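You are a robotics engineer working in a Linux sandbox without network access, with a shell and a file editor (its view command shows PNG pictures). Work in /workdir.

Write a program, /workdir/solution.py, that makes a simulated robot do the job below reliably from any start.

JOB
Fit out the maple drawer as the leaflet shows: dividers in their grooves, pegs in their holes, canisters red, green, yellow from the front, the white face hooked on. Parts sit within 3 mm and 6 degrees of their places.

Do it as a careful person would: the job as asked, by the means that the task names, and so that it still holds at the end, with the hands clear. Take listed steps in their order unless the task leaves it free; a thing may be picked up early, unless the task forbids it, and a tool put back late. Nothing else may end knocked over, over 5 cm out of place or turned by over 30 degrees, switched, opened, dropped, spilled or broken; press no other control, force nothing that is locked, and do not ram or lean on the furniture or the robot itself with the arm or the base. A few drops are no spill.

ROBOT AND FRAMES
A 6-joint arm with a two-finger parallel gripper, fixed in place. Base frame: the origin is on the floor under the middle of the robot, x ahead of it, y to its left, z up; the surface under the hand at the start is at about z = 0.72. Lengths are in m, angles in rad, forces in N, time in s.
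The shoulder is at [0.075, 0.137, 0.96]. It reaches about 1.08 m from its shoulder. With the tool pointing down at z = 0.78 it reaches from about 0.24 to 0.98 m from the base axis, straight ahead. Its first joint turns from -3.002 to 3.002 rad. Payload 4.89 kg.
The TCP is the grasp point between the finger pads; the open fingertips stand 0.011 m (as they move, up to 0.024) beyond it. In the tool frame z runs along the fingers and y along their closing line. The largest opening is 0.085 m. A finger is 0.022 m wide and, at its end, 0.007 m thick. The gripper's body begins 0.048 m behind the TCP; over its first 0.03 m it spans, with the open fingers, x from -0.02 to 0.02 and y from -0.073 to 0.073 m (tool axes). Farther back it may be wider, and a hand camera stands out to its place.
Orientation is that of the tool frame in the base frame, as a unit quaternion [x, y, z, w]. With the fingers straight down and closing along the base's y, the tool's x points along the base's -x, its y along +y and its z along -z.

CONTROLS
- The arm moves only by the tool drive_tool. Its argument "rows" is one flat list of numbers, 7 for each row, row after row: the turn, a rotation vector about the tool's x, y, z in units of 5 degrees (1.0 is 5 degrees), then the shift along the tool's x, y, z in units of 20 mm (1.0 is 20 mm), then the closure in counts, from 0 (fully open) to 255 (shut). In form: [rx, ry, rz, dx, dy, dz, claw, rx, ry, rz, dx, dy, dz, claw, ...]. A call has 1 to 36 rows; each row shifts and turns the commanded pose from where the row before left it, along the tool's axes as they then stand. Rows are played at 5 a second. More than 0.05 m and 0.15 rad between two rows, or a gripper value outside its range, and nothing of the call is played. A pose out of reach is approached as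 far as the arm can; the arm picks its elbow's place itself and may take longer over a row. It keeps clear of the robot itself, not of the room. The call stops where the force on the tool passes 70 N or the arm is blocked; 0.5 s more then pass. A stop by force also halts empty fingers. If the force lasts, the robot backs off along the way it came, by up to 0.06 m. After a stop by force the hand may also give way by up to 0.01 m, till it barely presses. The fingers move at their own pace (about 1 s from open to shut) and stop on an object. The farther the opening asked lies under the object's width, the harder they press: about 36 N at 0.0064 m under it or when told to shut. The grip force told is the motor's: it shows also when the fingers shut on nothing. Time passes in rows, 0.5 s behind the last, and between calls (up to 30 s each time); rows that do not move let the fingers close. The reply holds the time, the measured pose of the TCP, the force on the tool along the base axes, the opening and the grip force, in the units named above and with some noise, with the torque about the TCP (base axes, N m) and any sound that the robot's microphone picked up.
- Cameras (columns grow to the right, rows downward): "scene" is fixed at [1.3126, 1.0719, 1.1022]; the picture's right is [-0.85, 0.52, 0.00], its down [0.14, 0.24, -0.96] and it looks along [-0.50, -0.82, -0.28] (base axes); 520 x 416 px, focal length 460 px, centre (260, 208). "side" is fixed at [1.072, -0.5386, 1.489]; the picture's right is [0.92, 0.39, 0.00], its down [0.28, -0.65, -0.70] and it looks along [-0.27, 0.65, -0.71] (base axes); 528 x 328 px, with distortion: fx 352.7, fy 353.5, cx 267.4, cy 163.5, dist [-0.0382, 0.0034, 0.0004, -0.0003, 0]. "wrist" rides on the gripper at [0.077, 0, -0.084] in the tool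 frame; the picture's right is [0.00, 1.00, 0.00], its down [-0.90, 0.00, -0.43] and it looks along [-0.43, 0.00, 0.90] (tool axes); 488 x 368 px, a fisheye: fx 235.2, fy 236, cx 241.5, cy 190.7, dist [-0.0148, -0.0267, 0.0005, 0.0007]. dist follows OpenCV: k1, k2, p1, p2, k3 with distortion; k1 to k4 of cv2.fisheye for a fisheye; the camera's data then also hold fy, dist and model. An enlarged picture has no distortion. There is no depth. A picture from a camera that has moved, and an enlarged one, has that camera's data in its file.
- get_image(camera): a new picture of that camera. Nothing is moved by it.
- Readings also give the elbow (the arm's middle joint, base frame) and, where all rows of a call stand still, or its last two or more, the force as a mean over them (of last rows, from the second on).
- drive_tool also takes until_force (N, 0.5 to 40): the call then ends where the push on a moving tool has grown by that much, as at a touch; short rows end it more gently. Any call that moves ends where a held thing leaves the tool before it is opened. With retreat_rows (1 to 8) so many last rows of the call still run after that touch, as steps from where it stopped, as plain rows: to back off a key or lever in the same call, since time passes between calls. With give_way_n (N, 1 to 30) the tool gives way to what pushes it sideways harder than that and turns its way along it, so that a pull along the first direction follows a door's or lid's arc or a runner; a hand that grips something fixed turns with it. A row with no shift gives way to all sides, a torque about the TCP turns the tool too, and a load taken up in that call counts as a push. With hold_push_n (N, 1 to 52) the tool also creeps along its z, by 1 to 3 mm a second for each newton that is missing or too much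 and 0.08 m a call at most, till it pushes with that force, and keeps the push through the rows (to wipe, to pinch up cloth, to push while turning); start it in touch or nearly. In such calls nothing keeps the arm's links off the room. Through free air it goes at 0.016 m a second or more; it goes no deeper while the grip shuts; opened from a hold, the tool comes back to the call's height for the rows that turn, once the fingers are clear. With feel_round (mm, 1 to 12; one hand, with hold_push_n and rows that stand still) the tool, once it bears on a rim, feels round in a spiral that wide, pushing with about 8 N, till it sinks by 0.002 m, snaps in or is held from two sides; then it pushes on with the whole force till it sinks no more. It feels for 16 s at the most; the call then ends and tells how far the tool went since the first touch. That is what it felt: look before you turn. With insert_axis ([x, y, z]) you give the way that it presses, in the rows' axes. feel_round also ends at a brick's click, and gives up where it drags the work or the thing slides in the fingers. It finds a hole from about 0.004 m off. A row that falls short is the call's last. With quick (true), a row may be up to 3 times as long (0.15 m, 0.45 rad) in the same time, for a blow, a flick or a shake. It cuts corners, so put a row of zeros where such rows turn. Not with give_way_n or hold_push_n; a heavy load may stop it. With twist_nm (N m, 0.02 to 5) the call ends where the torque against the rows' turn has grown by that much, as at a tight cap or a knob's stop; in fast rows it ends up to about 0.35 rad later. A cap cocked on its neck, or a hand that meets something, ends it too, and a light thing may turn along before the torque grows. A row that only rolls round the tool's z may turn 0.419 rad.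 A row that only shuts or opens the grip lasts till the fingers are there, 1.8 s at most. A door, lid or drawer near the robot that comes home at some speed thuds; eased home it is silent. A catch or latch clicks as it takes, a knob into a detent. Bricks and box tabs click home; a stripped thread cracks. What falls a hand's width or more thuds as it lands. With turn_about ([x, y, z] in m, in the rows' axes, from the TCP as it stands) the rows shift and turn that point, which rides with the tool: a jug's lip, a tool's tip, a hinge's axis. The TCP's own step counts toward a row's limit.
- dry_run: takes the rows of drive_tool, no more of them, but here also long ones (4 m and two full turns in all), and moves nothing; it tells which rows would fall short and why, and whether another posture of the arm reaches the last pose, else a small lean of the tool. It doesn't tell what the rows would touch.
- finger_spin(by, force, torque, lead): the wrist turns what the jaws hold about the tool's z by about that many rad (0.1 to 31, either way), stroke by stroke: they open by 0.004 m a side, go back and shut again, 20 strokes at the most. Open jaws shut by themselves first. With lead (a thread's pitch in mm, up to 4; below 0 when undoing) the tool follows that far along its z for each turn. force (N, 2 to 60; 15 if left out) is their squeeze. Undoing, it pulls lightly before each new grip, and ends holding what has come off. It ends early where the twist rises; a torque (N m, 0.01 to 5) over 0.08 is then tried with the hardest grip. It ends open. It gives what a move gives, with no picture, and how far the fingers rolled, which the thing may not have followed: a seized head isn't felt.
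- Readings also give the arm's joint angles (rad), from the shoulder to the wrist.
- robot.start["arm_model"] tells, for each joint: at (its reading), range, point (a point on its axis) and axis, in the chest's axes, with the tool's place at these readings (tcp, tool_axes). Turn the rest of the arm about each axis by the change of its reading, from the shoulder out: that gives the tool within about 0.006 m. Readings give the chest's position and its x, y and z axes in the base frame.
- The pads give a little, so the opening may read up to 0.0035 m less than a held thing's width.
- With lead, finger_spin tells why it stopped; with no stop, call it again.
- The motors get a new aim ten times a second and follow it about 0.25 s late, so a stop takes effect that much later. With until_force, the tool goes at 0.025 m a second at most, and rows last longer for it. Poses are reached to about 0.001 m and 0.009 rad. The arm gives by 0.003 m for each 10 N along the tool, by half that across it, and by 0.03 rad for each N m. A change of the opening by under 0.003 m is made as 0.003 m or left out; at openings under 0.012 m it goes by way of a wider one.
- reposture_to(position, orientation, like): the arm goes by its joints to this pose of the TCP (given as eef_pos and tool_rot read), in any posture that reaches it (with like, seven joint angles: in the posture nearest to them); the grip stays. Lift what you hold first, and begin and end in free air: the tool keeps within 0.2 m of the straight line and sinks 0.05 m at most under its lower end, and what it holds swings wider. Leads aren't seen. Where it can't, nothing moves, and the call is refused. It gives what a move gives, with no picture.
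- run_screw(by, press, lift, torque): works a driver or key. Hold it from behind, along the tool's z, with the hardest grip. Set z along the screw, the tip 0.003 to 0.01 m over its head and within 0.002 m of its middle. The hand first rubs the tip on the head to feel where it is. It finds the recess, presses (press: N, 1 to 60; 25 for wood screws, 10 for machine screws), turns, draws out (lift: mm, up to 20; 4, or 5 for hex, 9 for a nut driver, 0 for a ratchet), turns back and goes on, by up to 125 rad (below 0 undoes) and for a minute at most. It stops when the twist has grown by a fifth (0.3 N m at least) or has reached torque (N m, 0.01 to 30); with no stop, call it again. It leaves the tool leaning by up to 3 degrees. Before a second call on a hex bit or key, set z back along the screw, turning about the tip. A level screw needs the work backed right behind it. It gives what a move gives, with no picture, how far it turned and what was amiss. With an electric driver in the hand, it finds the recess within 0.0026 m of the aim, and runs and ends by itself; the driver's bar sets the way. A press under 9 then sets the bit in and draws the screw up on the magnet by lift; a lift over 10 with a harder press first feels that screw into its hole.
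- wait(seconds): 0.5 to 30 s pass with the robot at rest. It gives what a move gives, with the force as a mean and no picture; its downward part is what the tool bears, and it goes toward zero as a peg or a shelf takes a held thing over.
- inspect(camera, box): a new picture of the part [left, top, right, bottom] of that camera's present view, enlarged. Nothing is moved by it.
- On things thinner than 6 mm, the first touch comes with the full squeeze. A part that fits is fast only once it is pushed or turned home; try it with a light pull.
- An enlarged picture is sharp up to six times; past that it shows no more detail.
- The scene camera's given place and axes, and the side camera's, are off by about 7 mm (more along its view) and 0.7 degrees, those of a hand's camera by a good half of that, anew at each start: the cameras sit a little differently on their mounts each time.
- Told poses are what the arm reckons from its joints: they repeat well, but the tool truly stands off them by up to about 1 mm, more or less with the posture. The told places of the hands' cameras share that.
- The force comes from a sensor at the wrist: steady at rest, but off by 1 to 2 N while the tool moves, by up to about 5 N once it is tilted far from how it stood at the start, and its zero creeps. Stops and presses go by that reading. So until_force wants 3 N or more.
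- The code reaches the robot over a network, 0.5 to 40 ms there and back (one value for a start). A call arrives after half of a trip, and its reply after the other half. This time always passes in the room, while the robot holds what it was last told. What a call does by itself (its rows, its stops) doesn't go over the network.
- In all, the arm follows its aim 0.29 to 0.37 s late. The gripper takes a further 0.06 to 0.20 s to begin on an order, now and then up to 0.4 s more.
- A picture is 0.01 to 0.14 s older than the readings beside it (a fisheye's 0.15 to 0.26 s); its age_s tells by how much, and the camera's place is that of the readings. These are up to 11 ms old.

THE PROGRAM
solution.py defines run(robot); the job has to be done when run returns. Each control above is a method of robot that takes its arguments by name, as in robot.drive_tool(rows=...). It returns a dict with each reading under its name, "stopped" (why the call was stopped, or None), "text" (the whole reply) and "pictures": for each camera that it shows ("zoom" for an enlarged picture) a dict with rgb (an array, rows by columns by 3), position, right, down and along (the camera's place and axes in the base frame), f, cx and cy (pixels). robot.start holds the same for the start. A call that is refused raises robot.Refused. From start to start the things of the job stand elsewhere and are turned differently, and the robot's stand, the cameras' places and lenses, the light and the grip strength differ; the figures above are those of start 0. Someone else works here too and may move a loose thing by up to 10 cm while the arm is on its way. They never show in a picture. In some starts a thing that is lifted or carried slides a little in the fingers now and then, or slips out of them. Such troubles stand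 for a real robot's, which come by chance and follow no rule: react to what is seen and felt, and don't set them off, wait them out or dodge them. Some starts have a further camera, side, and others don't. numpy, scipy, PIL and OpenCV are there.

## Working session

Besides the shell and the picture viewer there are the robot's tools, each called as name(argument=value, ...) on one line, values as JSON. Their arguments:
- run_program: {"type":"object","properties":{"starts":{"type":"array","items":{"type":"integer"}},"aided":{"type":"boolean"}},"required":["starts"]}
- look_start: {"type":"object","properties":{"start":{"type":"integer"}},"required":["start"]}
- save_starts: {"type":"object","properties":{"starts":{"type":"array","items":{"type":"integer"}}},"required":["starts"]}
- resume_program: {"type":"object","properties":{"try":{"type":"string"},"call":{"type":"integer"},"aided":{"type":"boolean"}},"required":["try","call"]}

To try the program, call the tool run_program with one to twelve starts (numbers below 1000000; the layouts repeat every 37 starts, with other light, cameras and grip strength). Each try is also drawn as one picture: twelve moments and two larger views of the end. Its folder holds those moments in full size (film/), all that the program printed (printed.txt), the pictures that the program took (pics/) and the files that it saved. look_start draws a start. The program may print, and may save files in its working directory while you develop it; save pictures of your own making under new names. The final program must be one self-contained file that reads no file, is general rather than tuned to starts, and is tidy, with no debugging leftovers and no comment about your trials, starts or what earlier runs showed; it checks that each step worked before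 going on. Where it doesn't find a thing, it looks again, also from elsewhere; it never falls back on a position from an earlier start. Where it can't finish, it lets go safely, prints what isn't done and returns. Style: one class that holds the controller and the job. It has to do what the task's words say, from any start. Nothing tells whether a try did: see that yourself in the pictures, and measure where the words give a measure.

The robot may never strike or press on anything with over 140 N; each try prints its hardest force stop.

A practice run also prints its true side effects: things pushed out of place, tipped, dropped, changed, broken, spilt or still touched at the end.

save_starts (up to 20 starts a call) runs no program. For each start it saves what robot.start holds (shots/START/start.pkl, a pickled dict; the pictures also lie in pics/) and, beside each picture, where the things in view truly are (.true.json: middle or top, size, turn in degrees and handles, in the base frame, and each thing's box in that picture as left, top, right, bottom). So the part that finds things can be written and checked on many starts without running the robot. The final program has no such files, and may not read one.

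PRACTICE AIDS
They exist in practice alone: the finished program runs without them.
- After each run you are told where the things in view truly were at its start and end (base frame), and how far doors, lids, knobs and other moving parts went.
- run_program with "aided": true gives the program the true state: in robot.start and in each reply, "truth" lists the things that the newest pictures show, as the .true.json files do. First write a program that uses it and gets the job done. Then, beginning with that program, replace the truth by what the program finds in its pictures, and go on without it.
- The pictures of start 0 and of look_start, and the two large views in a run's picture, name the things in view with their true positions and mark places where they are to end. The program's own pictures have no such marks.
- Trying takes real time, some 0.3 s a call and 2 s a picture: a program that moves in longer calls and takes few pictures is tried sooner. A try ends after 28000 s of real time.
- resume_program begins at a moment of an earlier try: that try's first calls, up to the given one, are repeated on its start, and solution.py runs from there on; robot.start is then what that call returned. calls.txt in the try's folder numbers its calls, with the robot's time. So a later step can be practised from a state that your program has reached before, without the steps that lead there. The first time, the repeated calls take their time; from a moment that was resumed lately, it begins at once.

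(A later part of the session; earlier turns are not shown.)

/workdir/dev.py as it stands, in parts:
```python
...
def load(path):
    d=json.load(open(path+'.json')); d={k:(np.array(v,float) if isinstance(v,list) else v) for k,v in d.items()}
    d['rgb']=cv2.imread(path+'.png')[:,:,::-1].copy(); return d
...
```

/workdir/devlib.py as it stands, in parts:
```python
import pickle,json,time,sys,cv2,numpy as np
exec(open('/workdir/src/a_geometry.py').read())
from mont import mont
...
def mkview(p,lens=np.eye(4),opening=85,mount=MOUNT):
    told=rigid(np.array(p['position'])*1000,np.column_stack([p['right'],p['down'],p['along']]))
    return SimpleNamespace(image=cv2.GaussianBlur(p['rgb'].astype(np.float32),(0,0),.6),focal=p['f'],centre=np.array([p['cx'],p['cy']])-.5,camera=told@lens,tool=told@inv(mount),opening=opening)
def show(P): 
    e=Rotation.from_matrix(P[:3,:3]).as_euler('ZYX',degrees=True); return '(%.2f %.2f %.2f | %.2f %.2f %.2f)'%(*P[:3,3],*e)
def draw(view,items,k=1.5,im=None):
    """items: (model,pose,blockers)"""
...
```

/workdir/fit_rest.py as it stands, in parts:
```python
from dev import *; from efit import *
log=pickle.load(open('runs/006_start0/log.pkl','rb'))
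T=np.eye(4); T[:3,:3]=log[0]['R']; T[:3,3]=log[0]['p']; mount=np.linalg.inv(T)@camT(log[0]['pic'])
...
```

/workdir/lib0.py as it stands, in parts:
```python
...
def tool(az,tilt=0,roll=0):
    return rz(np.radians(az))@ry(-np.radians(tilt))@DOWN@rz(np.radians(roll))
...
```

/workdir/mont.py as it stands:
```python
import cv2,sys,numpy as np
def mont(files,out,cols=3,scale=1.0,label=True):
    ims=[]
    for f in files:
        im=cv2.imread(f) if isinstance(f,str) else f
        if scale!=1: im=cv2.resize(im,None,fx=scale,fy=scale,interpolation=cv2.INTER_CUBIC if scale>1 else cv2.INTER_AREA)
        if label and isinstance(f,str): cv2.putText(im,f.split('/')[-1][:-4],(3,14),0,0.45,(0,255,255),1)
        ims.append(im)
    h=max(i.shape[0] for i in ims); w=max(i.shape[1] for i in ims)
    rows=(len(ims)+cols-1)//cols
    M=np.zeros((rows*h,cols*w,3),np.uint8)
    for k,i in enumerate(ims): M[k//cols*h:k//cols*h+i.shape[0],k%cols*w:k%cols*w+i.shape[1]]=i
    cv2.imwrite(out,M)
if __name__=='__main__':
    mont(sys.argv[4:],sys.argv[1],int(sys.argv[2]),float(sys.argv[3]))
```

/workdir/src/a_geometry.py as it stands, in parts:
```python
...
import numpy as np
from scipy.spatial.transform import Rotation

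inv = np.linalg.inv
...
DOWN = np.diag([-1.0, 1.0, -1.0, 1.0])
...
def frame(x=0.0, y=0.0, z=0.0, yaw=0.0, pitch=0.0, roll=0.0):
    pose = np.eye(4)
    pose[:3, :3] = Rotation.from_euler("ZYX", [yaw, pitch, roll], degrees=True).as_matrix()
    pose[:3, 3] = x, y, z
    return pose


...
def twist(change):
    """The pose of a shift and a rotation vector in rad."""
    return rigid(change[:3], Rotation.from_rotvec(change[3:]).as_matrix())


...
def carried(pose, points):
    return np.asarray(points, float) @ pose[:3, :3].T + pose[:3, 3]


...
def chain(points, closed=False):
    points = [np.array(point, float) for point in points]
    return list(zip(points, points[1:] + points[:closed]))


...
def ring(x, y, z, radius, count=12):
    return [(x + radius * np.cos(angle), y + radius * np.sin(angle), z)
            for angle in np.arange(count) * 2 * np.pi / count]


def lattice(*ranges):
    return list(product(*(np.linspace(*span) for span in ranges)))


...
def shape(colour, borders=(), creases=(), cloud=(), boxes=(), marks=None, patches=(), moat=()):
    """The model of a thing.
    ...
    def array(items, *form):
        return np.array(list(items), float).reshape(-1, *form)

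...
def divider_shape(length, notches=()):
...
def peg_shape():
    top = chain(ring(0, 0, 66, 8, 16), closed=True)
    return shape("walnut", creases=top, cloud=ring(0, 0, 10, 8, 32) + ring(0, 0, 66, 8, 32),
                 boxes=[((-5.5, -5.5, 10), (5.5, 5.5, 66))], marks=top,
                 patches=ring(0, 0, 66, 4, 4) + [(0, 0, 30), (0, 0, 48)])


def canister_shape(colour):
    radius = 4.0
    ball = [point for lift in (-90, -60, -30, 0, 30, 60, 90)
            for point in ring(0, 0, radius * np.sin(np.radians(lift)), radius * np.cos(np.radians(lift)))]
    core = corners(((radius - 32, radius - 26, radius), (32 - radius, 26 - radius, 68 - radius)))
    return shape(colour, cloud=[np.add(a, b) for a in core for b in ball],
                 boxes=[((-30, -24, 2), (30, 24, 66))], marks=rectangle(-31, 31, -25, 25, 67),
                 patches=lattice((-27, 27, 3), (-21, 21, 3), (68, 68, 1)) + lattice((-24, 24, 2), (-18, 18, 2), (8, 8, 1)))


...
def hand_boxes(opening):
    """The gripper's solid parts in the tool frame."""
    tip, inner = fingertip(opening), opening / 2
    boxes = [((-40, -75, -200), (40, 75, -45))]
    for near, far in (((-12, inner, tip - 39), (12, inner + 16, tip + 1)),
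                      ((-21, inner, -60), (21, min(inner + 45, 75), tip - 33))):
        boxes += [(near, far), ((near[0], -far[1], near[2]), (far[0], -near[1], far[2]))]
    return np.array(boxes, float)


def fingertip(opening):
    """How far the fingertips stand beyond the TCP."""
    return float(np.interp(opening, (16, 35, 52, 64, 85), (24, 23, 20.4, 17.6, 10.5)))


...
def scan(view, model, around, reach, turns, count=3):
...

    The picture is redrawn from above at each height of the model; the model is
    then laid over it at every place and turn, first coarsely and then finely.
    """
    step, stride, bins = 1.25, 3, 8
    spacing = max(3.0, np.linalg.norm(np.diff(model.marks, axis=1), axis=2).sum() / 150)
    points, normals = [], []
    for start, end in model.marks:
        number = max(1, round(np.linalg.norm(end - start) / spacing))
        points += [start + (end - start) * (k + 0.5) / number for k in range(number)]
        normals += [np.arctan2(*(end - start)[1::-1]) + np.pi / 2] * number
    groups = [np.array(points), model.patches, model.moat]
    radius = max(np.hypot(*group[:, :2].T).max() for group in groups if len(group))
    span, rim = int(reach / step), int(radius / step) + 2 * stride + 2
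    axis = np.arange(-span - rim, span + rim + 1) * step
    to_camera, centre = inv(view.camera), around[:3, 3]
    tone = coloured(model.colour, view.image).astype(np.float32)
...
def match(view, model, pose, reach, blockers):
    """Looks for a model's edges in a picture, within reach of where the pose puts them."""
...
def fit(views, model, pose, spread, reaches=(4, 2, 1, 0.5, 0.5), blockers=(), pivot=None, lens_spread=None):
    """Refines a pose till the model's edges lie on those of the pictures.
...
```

View /workdir/view/a.png

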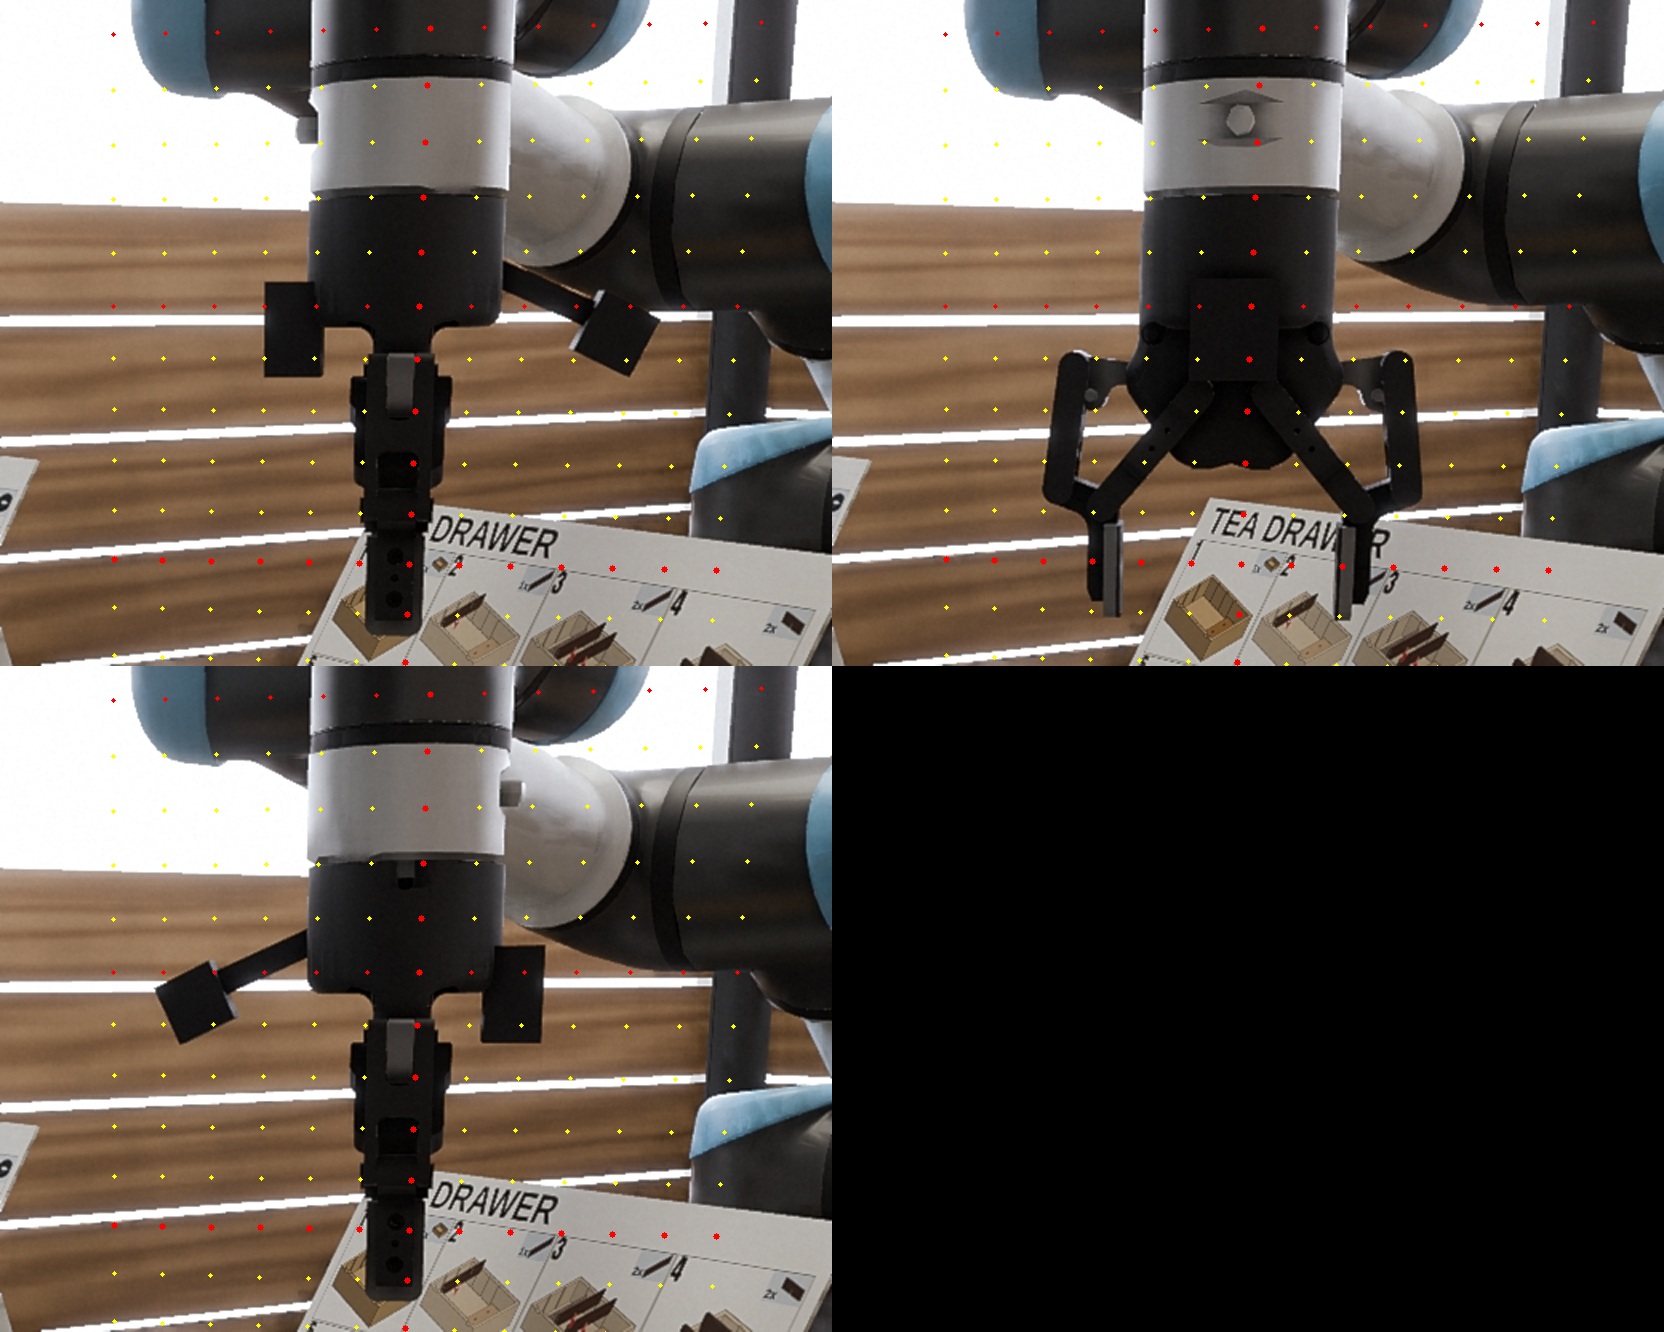

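```bash
cd /workdir && python3 - <<'E'
s=open('src/a_geometry.py').read()
s+='''

def slide(views, model, pose, axis, span, blockers=()):
    """Moves a long thing along one of its axes till its ends agree with the pictures too."""
    def support(offset):
        moved = pose @ frame(*(offset * np.eye(3)[axis]))
        found = [hits for view in views if (hits := match(view, model, moved, pace, blockers)) is not None]
        score = sum((hits.trust * hits.share * np.exp(-(hits.offsets / hits.width) ** 2)).sum() for hits in found)
        return score / (sum(hits.share.sum() for hits in found) + 1.0) - 0.01 * abs(offset) / span

    pace = span / 12
    return pose @ frame(*(max(np.linspace(-span, span, 25), key=support) * np.eye(3)[axis]))


def beads(start, end, radius):
    """Spheres (x, y, z, radius) that fill a rod."""
    count = int(np.linalg.norm(np.subtract(end, start)) / (0.6 * radius)) + 2
    return np.c_[np.linspace(start, end, count), np.full(count, radius)]


def moved_beads(pose, spheres):
    return np.c_[carried(pose, spheres[:, :3]), spheres[:, 3]]


def hand_beads(opening):
    tip, side = fingertip(opening), opening / 2
    rods = [((0, 0, -65), (0, 0, -90), 24), ((0, 0, -120), (0, 0, -242), 42),
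            ((80, 0, -101), (80, 0, -101), 21), ((-42, 0, -102), (-42, 0, -102), 24)]
    for sign in (-1, 1):
        rods += [((x, sign * (side + 6), tip - 6), (x, sign * (side + 6), tip - 40), 7) for x in (-5, 5)]
        rods += [((0, sign * (side + 12), tip - 52), (0, sign * 52, -80), 20)]
    return np.concatenate([beads(*rod) for rod in rods])


def box_beads(box):
    """Spheres that cover a box's faces."""
    low, high = np.array(box, float)
    points = np.array(lattice(*((a, b, int((b - a) / 12) + 2) for a, b in zip(low, high))))
    points = points[((points == low) | (points == high)).any(1)]
    return np.c_[points, np.zeros(len(points))]


def arm_beads(base, tool):
    """Spheres that fill the arm's links with the tool at a pose; None if it can't get there."""
    upper, fore, offset, up = 425.0, 392.0, 133.5, np.array([0.0, 0.0, 1.0])
    wrist = tool[:3, 3] - 242 * tool[:3, 2] - base
    radius = np.hypot(*wrist[:2])
    if radius < offset + 40:
        return None
    swing = np.arctan2(wrist[1], wrist[0]) - np.arcsin(offset / radius)
    ahead, left = np.array([np.cos(swing), np.sin(swing), 0]), np.array([-np.sin(swing), np.cos(swing), 0])
    link = np.cross(tool[:3, 2], left)
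    if np.linalg.norm(link) < 0.3:
        return None
    link /= np.linalg.norm(link)
    end = wrist - 100 * link - offset * left
    span = np.linalg.norm(end)
    if not 160 < span < upper + fore - 3 or link @ tool[:3, 0] > np.cos(np.radians(10)):
        return None
    rise = np.arctan2(end[2], end @ ahead) + np.arccos((upper ** 2 + span ** 2 - fore ** 2) / (2 * upper * span))
    elbow = upper * (np.cos(rise) * ahead + np.sin(rise) * up)
    rods = [(138 * left, elbow + 138 * left, 52), (elbow + 150 * left, elbow, 60), (elbow, end, 42),
            (end - 15 * left, end + offset * left, 45), (end + offset * left, wrist, 45)]
    return np.concatenate([beads(base + start, base + stop, size) for start, stop, size in rods])


def gap(spheres, obstacles):
    """The least distance between spheres and (box, pose) pairs."""
    least = 1000.0
    for box, pose in obstacles:
        local = (spheres[:, :3] - pose[:3, 3]) @ pose[:3, :3]
        beyond = np.maximum(np.subtract(box[0], local), np.subtract(local, box[1]))
        distance = np.linalg.norm(np.maximum(beyond, 0), axis=1) + np.minimum(beyond.max(1), 0)
        least = min(least, (distance - spheres[:, 3]).min())
    return float(least)


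def grip_at(x, z, tilt=0.0, yaw=0.0):
    """A tool pose in a thing's frame; a positive tilt leans the wrist to the camera's side."""
    return frame(yaw=yaw) @ frame(x, 0, z, pitch=-tilt) @ DOWN
'''
open('src/a_geometry.py','w').write(s)
E
cat > t3.py <<'E'
from devlib import *
T=frame(850,500,950,30,-40)@DOWN
t=time.time()
for i in range(100): B=arm_beads(np.array([60,0,960.]),T)
print((time.time()-t)*10,'ms',B.shape); print(B[[0,14,15,20,21,-12,-6,-1]])
E
python3 t3.py
```

```text
0.15130043029785156 ms (50, 4)
[[   6.23  127.09  960.     52.  ]
 [ 311.18  256.12 1226.42   52.  ]
 [ 306.5   267.17 1226.42   60.  ]
 [ 364.95  129.03 1226.42   60.  ]
 [ 364.95  129.03 1226.42   42.  ]
 [ 702.38  255.52 1071.39   45.  ]
 [ 644.52  392.28 1071.39   45.  ]
 [ 715.29  422.22 1135.38   45.  ]]
```

```bash
cd /workdir && python3 - <<'E'
s=open('src/a_geometry.py').read()
s=s.replace('''    tip, inner = fingertip(opening), opening / 2
    boxes = [((-40, -75, -200), (40, 75, -45))]
    for near, far in (((-12, inner, tip - 39), (12, inner + 16, tip + 1)),
                      ((-21, inner, -60), (21, min(inner + 45, 75), tip - 33))):
        boxes += [(near, far), ((near[0], -far[1], near[2]), (far[0], -near[1], far[2]))]
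''','''    tip, inner = fingertip(opening), opening / 2
    boxes = [((-22, -75, -100), (22, 75, -44))]
    for near, far in (((-12, inner - 1.0, tip - 39), (12, inner + 17, tip + 1)),
                      ((-21, min(inner - 2.5, 20), -60), (21, 75, tip - 33))):
        boxes += [(near, far), ((near[0], -far[1], near[2]), (far[0], -near[1], far[2]))]
''')
s=s.replace("from scipy.spatial.transform","from scipy.optimize import least_squares\nfrom scipy.spatial.transform")
s=s.replace("number = max(1, round(np.linalg.norm(end - start) / spacing))","length = np.linalg.norm(end - start)\n        number = max(round(length / spacing), 3 if length > 6 else 1)")
open('src/a_geometry.py','w').write(s)
E
cat > t4.py <<'E'
from devlib import *
log=pickle.load(open('runs/006_start0/log.pkl','rb')); lens=twist(np.array([-.1,4.1,-1.2,-.0065,0,-.0039]))
V=[mkview(l['pic'],lens) for l in log]
src=open('src/a_geometry.py').read()
import re
for rad in (3,4,5,6,7):
    g={}; exec(src.replace('radius = 4.0','radius = %f'%rad),g); out=[]
    for c,p,vs in [('yellow',frame(908,640,720.7,-10),[29,30]),('green',frame(693,625,720.7,-11),[26,29,31]),('red',frame(801,600,720.7,-4),[26,29])]:
        r=fit([V[i] for i in vs],g['canister_shape'](c),p,(5,5,.5,.1,.1,5)); out.append('%.2f %s'%(r.quality,show(r.pose)))
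    print(rad,out)
ims=[]
g={}; exec(src.replace('radius = 4.0','radius = 5.0'),g)
for c,p,i in [('yellow',frame(908,640,720.7,-10),30),('green',frame(693,625,720.7,-11),31)]:
    m=g['canister_shape'](c); r=fit([V[i]],m,p,(5,5,.5,.1,.1,5)); ims.append(draw(V[i],[(m,r.pose,[])]))
PG=peg_shape(); it=[]
for p in [(712,-188),(665,-181),(721,-134),(673,-126),(729,-80),(682,-72)]:
    r=fit([V[22]],PG,frame(p[0]+2,p[1],726.7),(3,3,.5,.3,.3,0)); print(r.quality,show(r.pose)); it.append((PG,r.pose,[]))
ims.append(draw(V[22],it))
log=pickle.load(open('runs/008_start0/log.pkl','rb'))
for i,m,g,w in [(0,PG,grip_at(0,68),15.5),(3,divider_shape(122),grip_at(-24,49),8),(6,divider_shape(207,(-34,34)),grip_at(0,49),8)]:
    v=mkview(log[i]['pic'],lens,w); P=v.tool@inv(g); r=fit([v],m,P,(3,.5,3,.1,2,.3),pivot=v.tool,reaches=(3,2,1,.5,.5)); print(r.quality,show(inv(r.pose)@v.tool@DOWN)); ims.append(draw(v,[(m,r.pose,[])]))
    print(v.focal,v.centre)
mont(ims,'view/a.png',3,.8)
E
python3 t4.py
```

```text
3 ['0.45 (911.44 642.28 718.02 | -9.70 -0.03 0.19)', '0.57 (693.11 627.95 718.39 | -11.33 -0.07 -0.01)', '0.60 (802.89 601.92 719.62 | -3.53 -0.02 0.05)']
4 ['0.59 (911.09 641.73 718.80 | -10.31 0.02 0.06)', '0.79 (693.07 627.60 718.29 | -11.33 -0.10 0.17)', '0.70 (802.33 601.84 720.33 | -3.29 0.00 0.01)']
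5 ['0.61 (908.98 640.25 721.07 | -10.44 0.01 -0.06)', '0.85 (692.91 626.78 719.72 | -11.47 -0.12 0.06)', '0.76 (801.97 601.61 721.02 | -3.13 0.02 -0.03)']
6 ['0.62 (908.98 640.26 721.68 | -10.43 0.01 -0.06)', '0.84 (692.72 625.98 720.47 | -11.39 -0.09 0.07)', '0.74 (802.11 601.28 721.24 | -1.61 0.00 -0.01)']
7 ['0.64 (908.95 640.32 722.31 | -10.57 -0.01 -0.03)', '0.83 (692.53 624.89 722.26 | -11.31 -0.09 -0.12)', '0.73 (801.17 600.89 721.10 | -3.98 0.01 -0.01)']
0.4166666567325592 (711.80 -188.46 726.64 | 0.00 -0.02 -0.07)
0.5290641784667969 (665.17 -179.99 726.42 | -0.00 -0.28 0.23)
0.517241358757019 (720.63 -134.89 726.44 | 0.00 -0.06 -0.16)
0.7799999713897705 (675.29 -126.98 725.73 | -0.00 -1.43 0.11)
0.5017324686050415 (729.86 -81.23 726.47 | 0.00 -0.20 -0.36)
0.4457385241985321 (681.87 -73.36 726.57 | -0.00 -0.01 0.08)
0.439505934715271 (-12.15 0.18 80.47 | 0.03 -5.02 -0.04)
896.6 [241.2  79.3]
0.9388213753700256 (-24.42 -0.05 52.06 | -0.10 0.21 0.02)
404.3 [242.1 270.3]
0.8098746538162231 (0.66 0.17 49.75 | -0.11 -0.48 -0.00)
320.4 [242.1 384.2]
```

View /workdir/view/a.png

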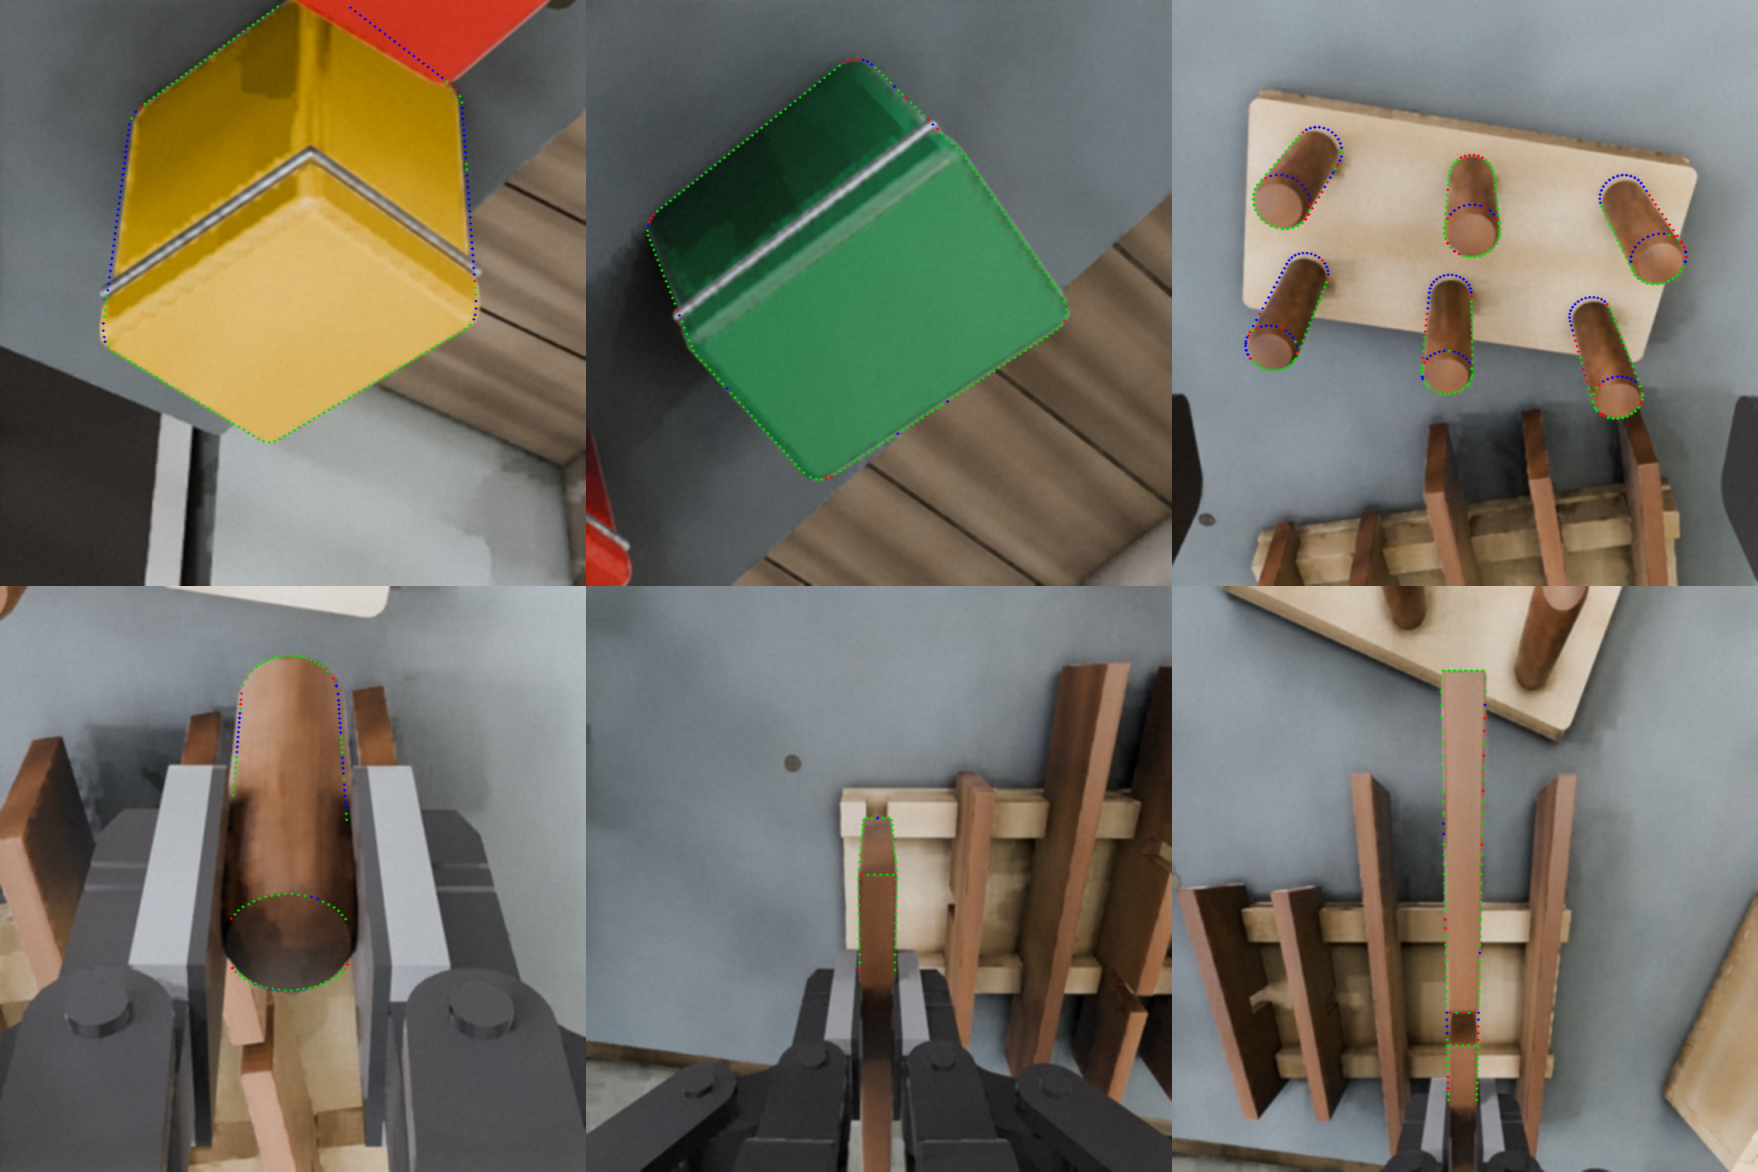

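```bash
cd /workdir && python3 - <<'E'
from devlib import *
log=pickle.load(open('runs/008_start0/log.pkl','rb'))
L=pickle.load(open('runs/006_start0/log.pkl','rb'))
b=lambda p:p['pic']['rgb'][:,:,::-1].copy()
ims=[cv2.resize(b(log[1])[:,100:420],None,fx=1.7,fy=1.7),cv2.resize(b(log[2])[:,130:400],None,fx=2.1,fy=2.1),cv2.resize(b(log[6])[55:175,200:290],None,fx=6,fy=6,interpolation=cv2.INTER_CUBIC),cv2.resize(b(L[22])[230:360,320:430],None,fx=5.4,fy=5.4,interpolation=cv2.INTER_CUBIC)]
mont(ims,'view/a.png',4,.75)
for i in (1,2): print(log[i]['pic']['f'],np.linalg.norm(log[i]['pic']['position']-log[i]['p']),log[i]['pic']['along'])
E
```

```text
6833.3 1.3110598994706537 [-0.5  -0.82 -0.28]
3505.1 0.839906286439148 [-0.27  0.65 -0.71]
```

View /workdir/view/a.png

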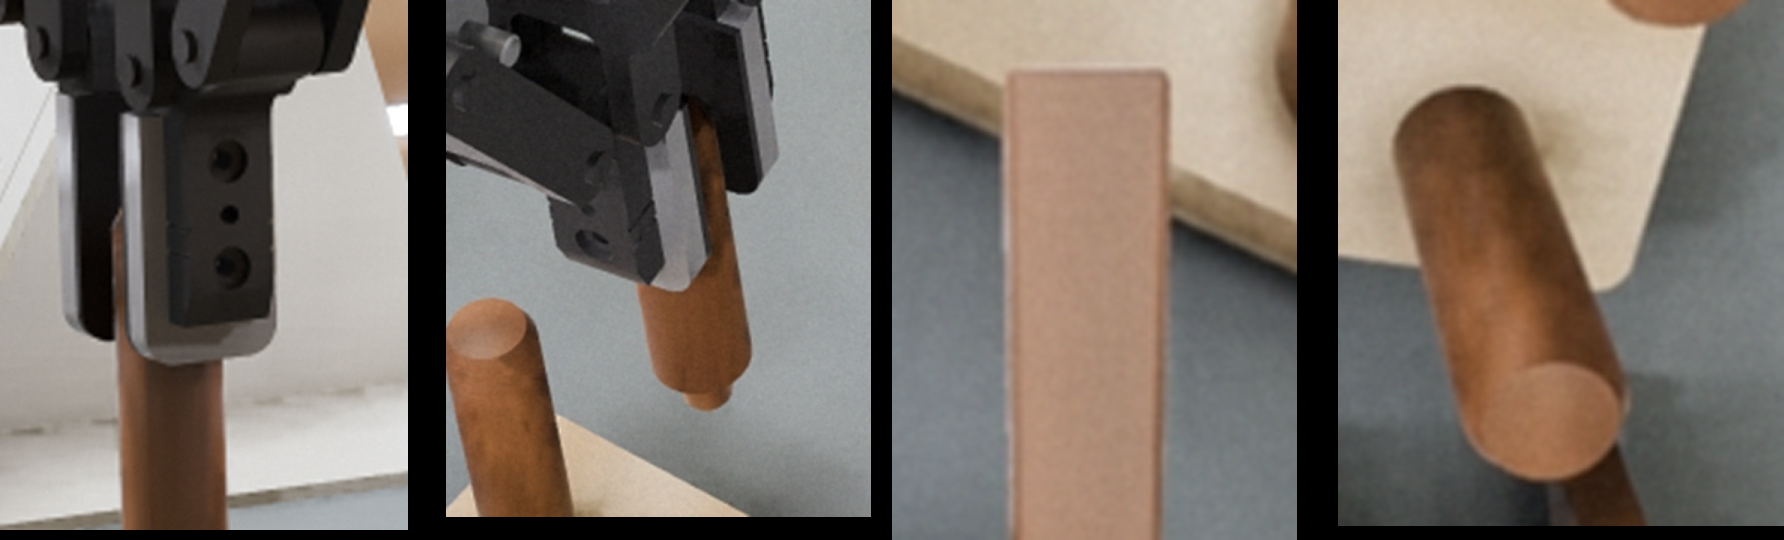

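```bash
cd /workdir && cat > t5.py <<'E'
from devlib import *
log=pickle.load(open('runs/006_start0/log.pkl','rb')); lens=twist(np.array([-.1,4.1,-1.2,-.0065,0,-.0039]))
V=[mkview(l['pic'],lens) for l in log]
l8=pickle.load(open('runs/008_start0/log.pkl','rb')); print(l8[0]['p'],open('runs/008_start0/printed.txt').read()[:300])
def peg(r,zs,ch,rt):
    top=chain(ring(0,0,66,rt,16),True)
    return shape('walnut',creases=top,cloud=ring(0,0,zs,r,32)+ring(0,0,66-ch,r,32)+ring(0,0,66,rt,32),boxes=[((-4,-4,zs),(4,4,65))],marks=top)
P0=[(712,-188),(665,-181),(721,-134),(673,-126),(729,-80),(682,-72)]
T=np.eye(4); T[:3,:3]=l8[0]['R']; T[:3,3]=l8[0]['p']*1000
v=mkview(l8[0]['pic'],lens,15.5); v.tool=T
def ev(x,ims=None):
    m=peg(*x); c=0; it=[]
    rs=[fit([V[22]],m,frame(p[0]+2.5,p[1],726.2),(3,3,.05,.05,.05,0),reaches=(3,1.5,.7,.5)) for p in P0]
    rs.append(fit([v],m,T@inv(grip_at(0,69)),(3,.5,.7,.1,.3,0),pivot=T,reaches=(3,1.5,.7,.5)))
    cs=[]
    for r in rs:
        h=r.hits[0]; cs.append(float((h.trust*np.exp(-(h.offsets/np.maximum(.8,.12*h.scale))**2)).mean()))
    if ims is not None:
        ims+=[draw(V[22],[(m,r.pose,[]) for r in rs[:6]]),draw(v,[(m,rs[6].pose,[])])]
        for r in rs[:6]: print(show(r.pose),r.quality)
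        print(show(inv(rs[6].pose)@T@DOWN),rs[6].quality,cs)
    return np.mean(cs[:6])+cs[6]*.5
x=np.array([8,13,3,6.5])
for st in (1,.5,.25):
    for _ in range(2):
        for i,d in enumerate((.3,1.5,1.5,.4)):
            x=max([x+np.eye(4)[i]*d*st*k for k in(-1,0,1)],key=ev)
    print(x,ev(x))
ims=[]; ev(x,ims); mont(ims,'view/a.png',2,1)
E
python3 t5.py
```

```text
[ 0.73 -0.08  0.87] peg down [ 0.7296 -0.0801  0.7944] [-0.13 -0.16  0.07]
shut 0.0155 35.6 [-0.38 -0.13  0.34] [-0.03, -0.07, -0.01]
up 0.0155 [-0.21  0.32 -0.09] [-0.08, -0.02, -0.02]
back [ 0.7305 -0.0804  0.7948] [0.3 0.  0.2]
short down [ 0.8777 -0.2051  0.7756] [-0.11 -0.21 -0.1 ]
shut 0.0081 36.1 [-0.24 -0.25  0
[ 8.  11.5  4.5  6.5] 1.0837751999795975
[ 7.85 11.5   3.    6.5 ] 1.1386609765600362
[ 7.85 11.5   3.    6.6 ] 1.1548158351998667
(713.58 -188.90 726.19 | 0.00 -0.01 -0.00) 0.9666666388511658
(666.11 -181.31 726.20 | -0.00 -0.01 0.01) 0.9259259104728699
(722.28 -134.58 726.20 | -0.00 -0.00 0.00) 0.9137930870056152
(674.79 -127.00 726.20 | 0.00 -0.00 -0.00) 0.97932368516922
(731.17 -80.21 726.20 | -0.00 0.01 -0.01) 0.9686174988746643
(683.50 -72.69 726.20 | 0.00 -0.01 -0.02) 1.0
(-1.14 0.11 68.18 | 0.00 -0.59 -0.12) 0.7247835397720337 [0.8560923562252615, 0.8712647577598427, 0.7772962468748844, 0.8459568206447295, 0.7778257009903234, 0.9166106991881005, 0.6279494765053527]
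```

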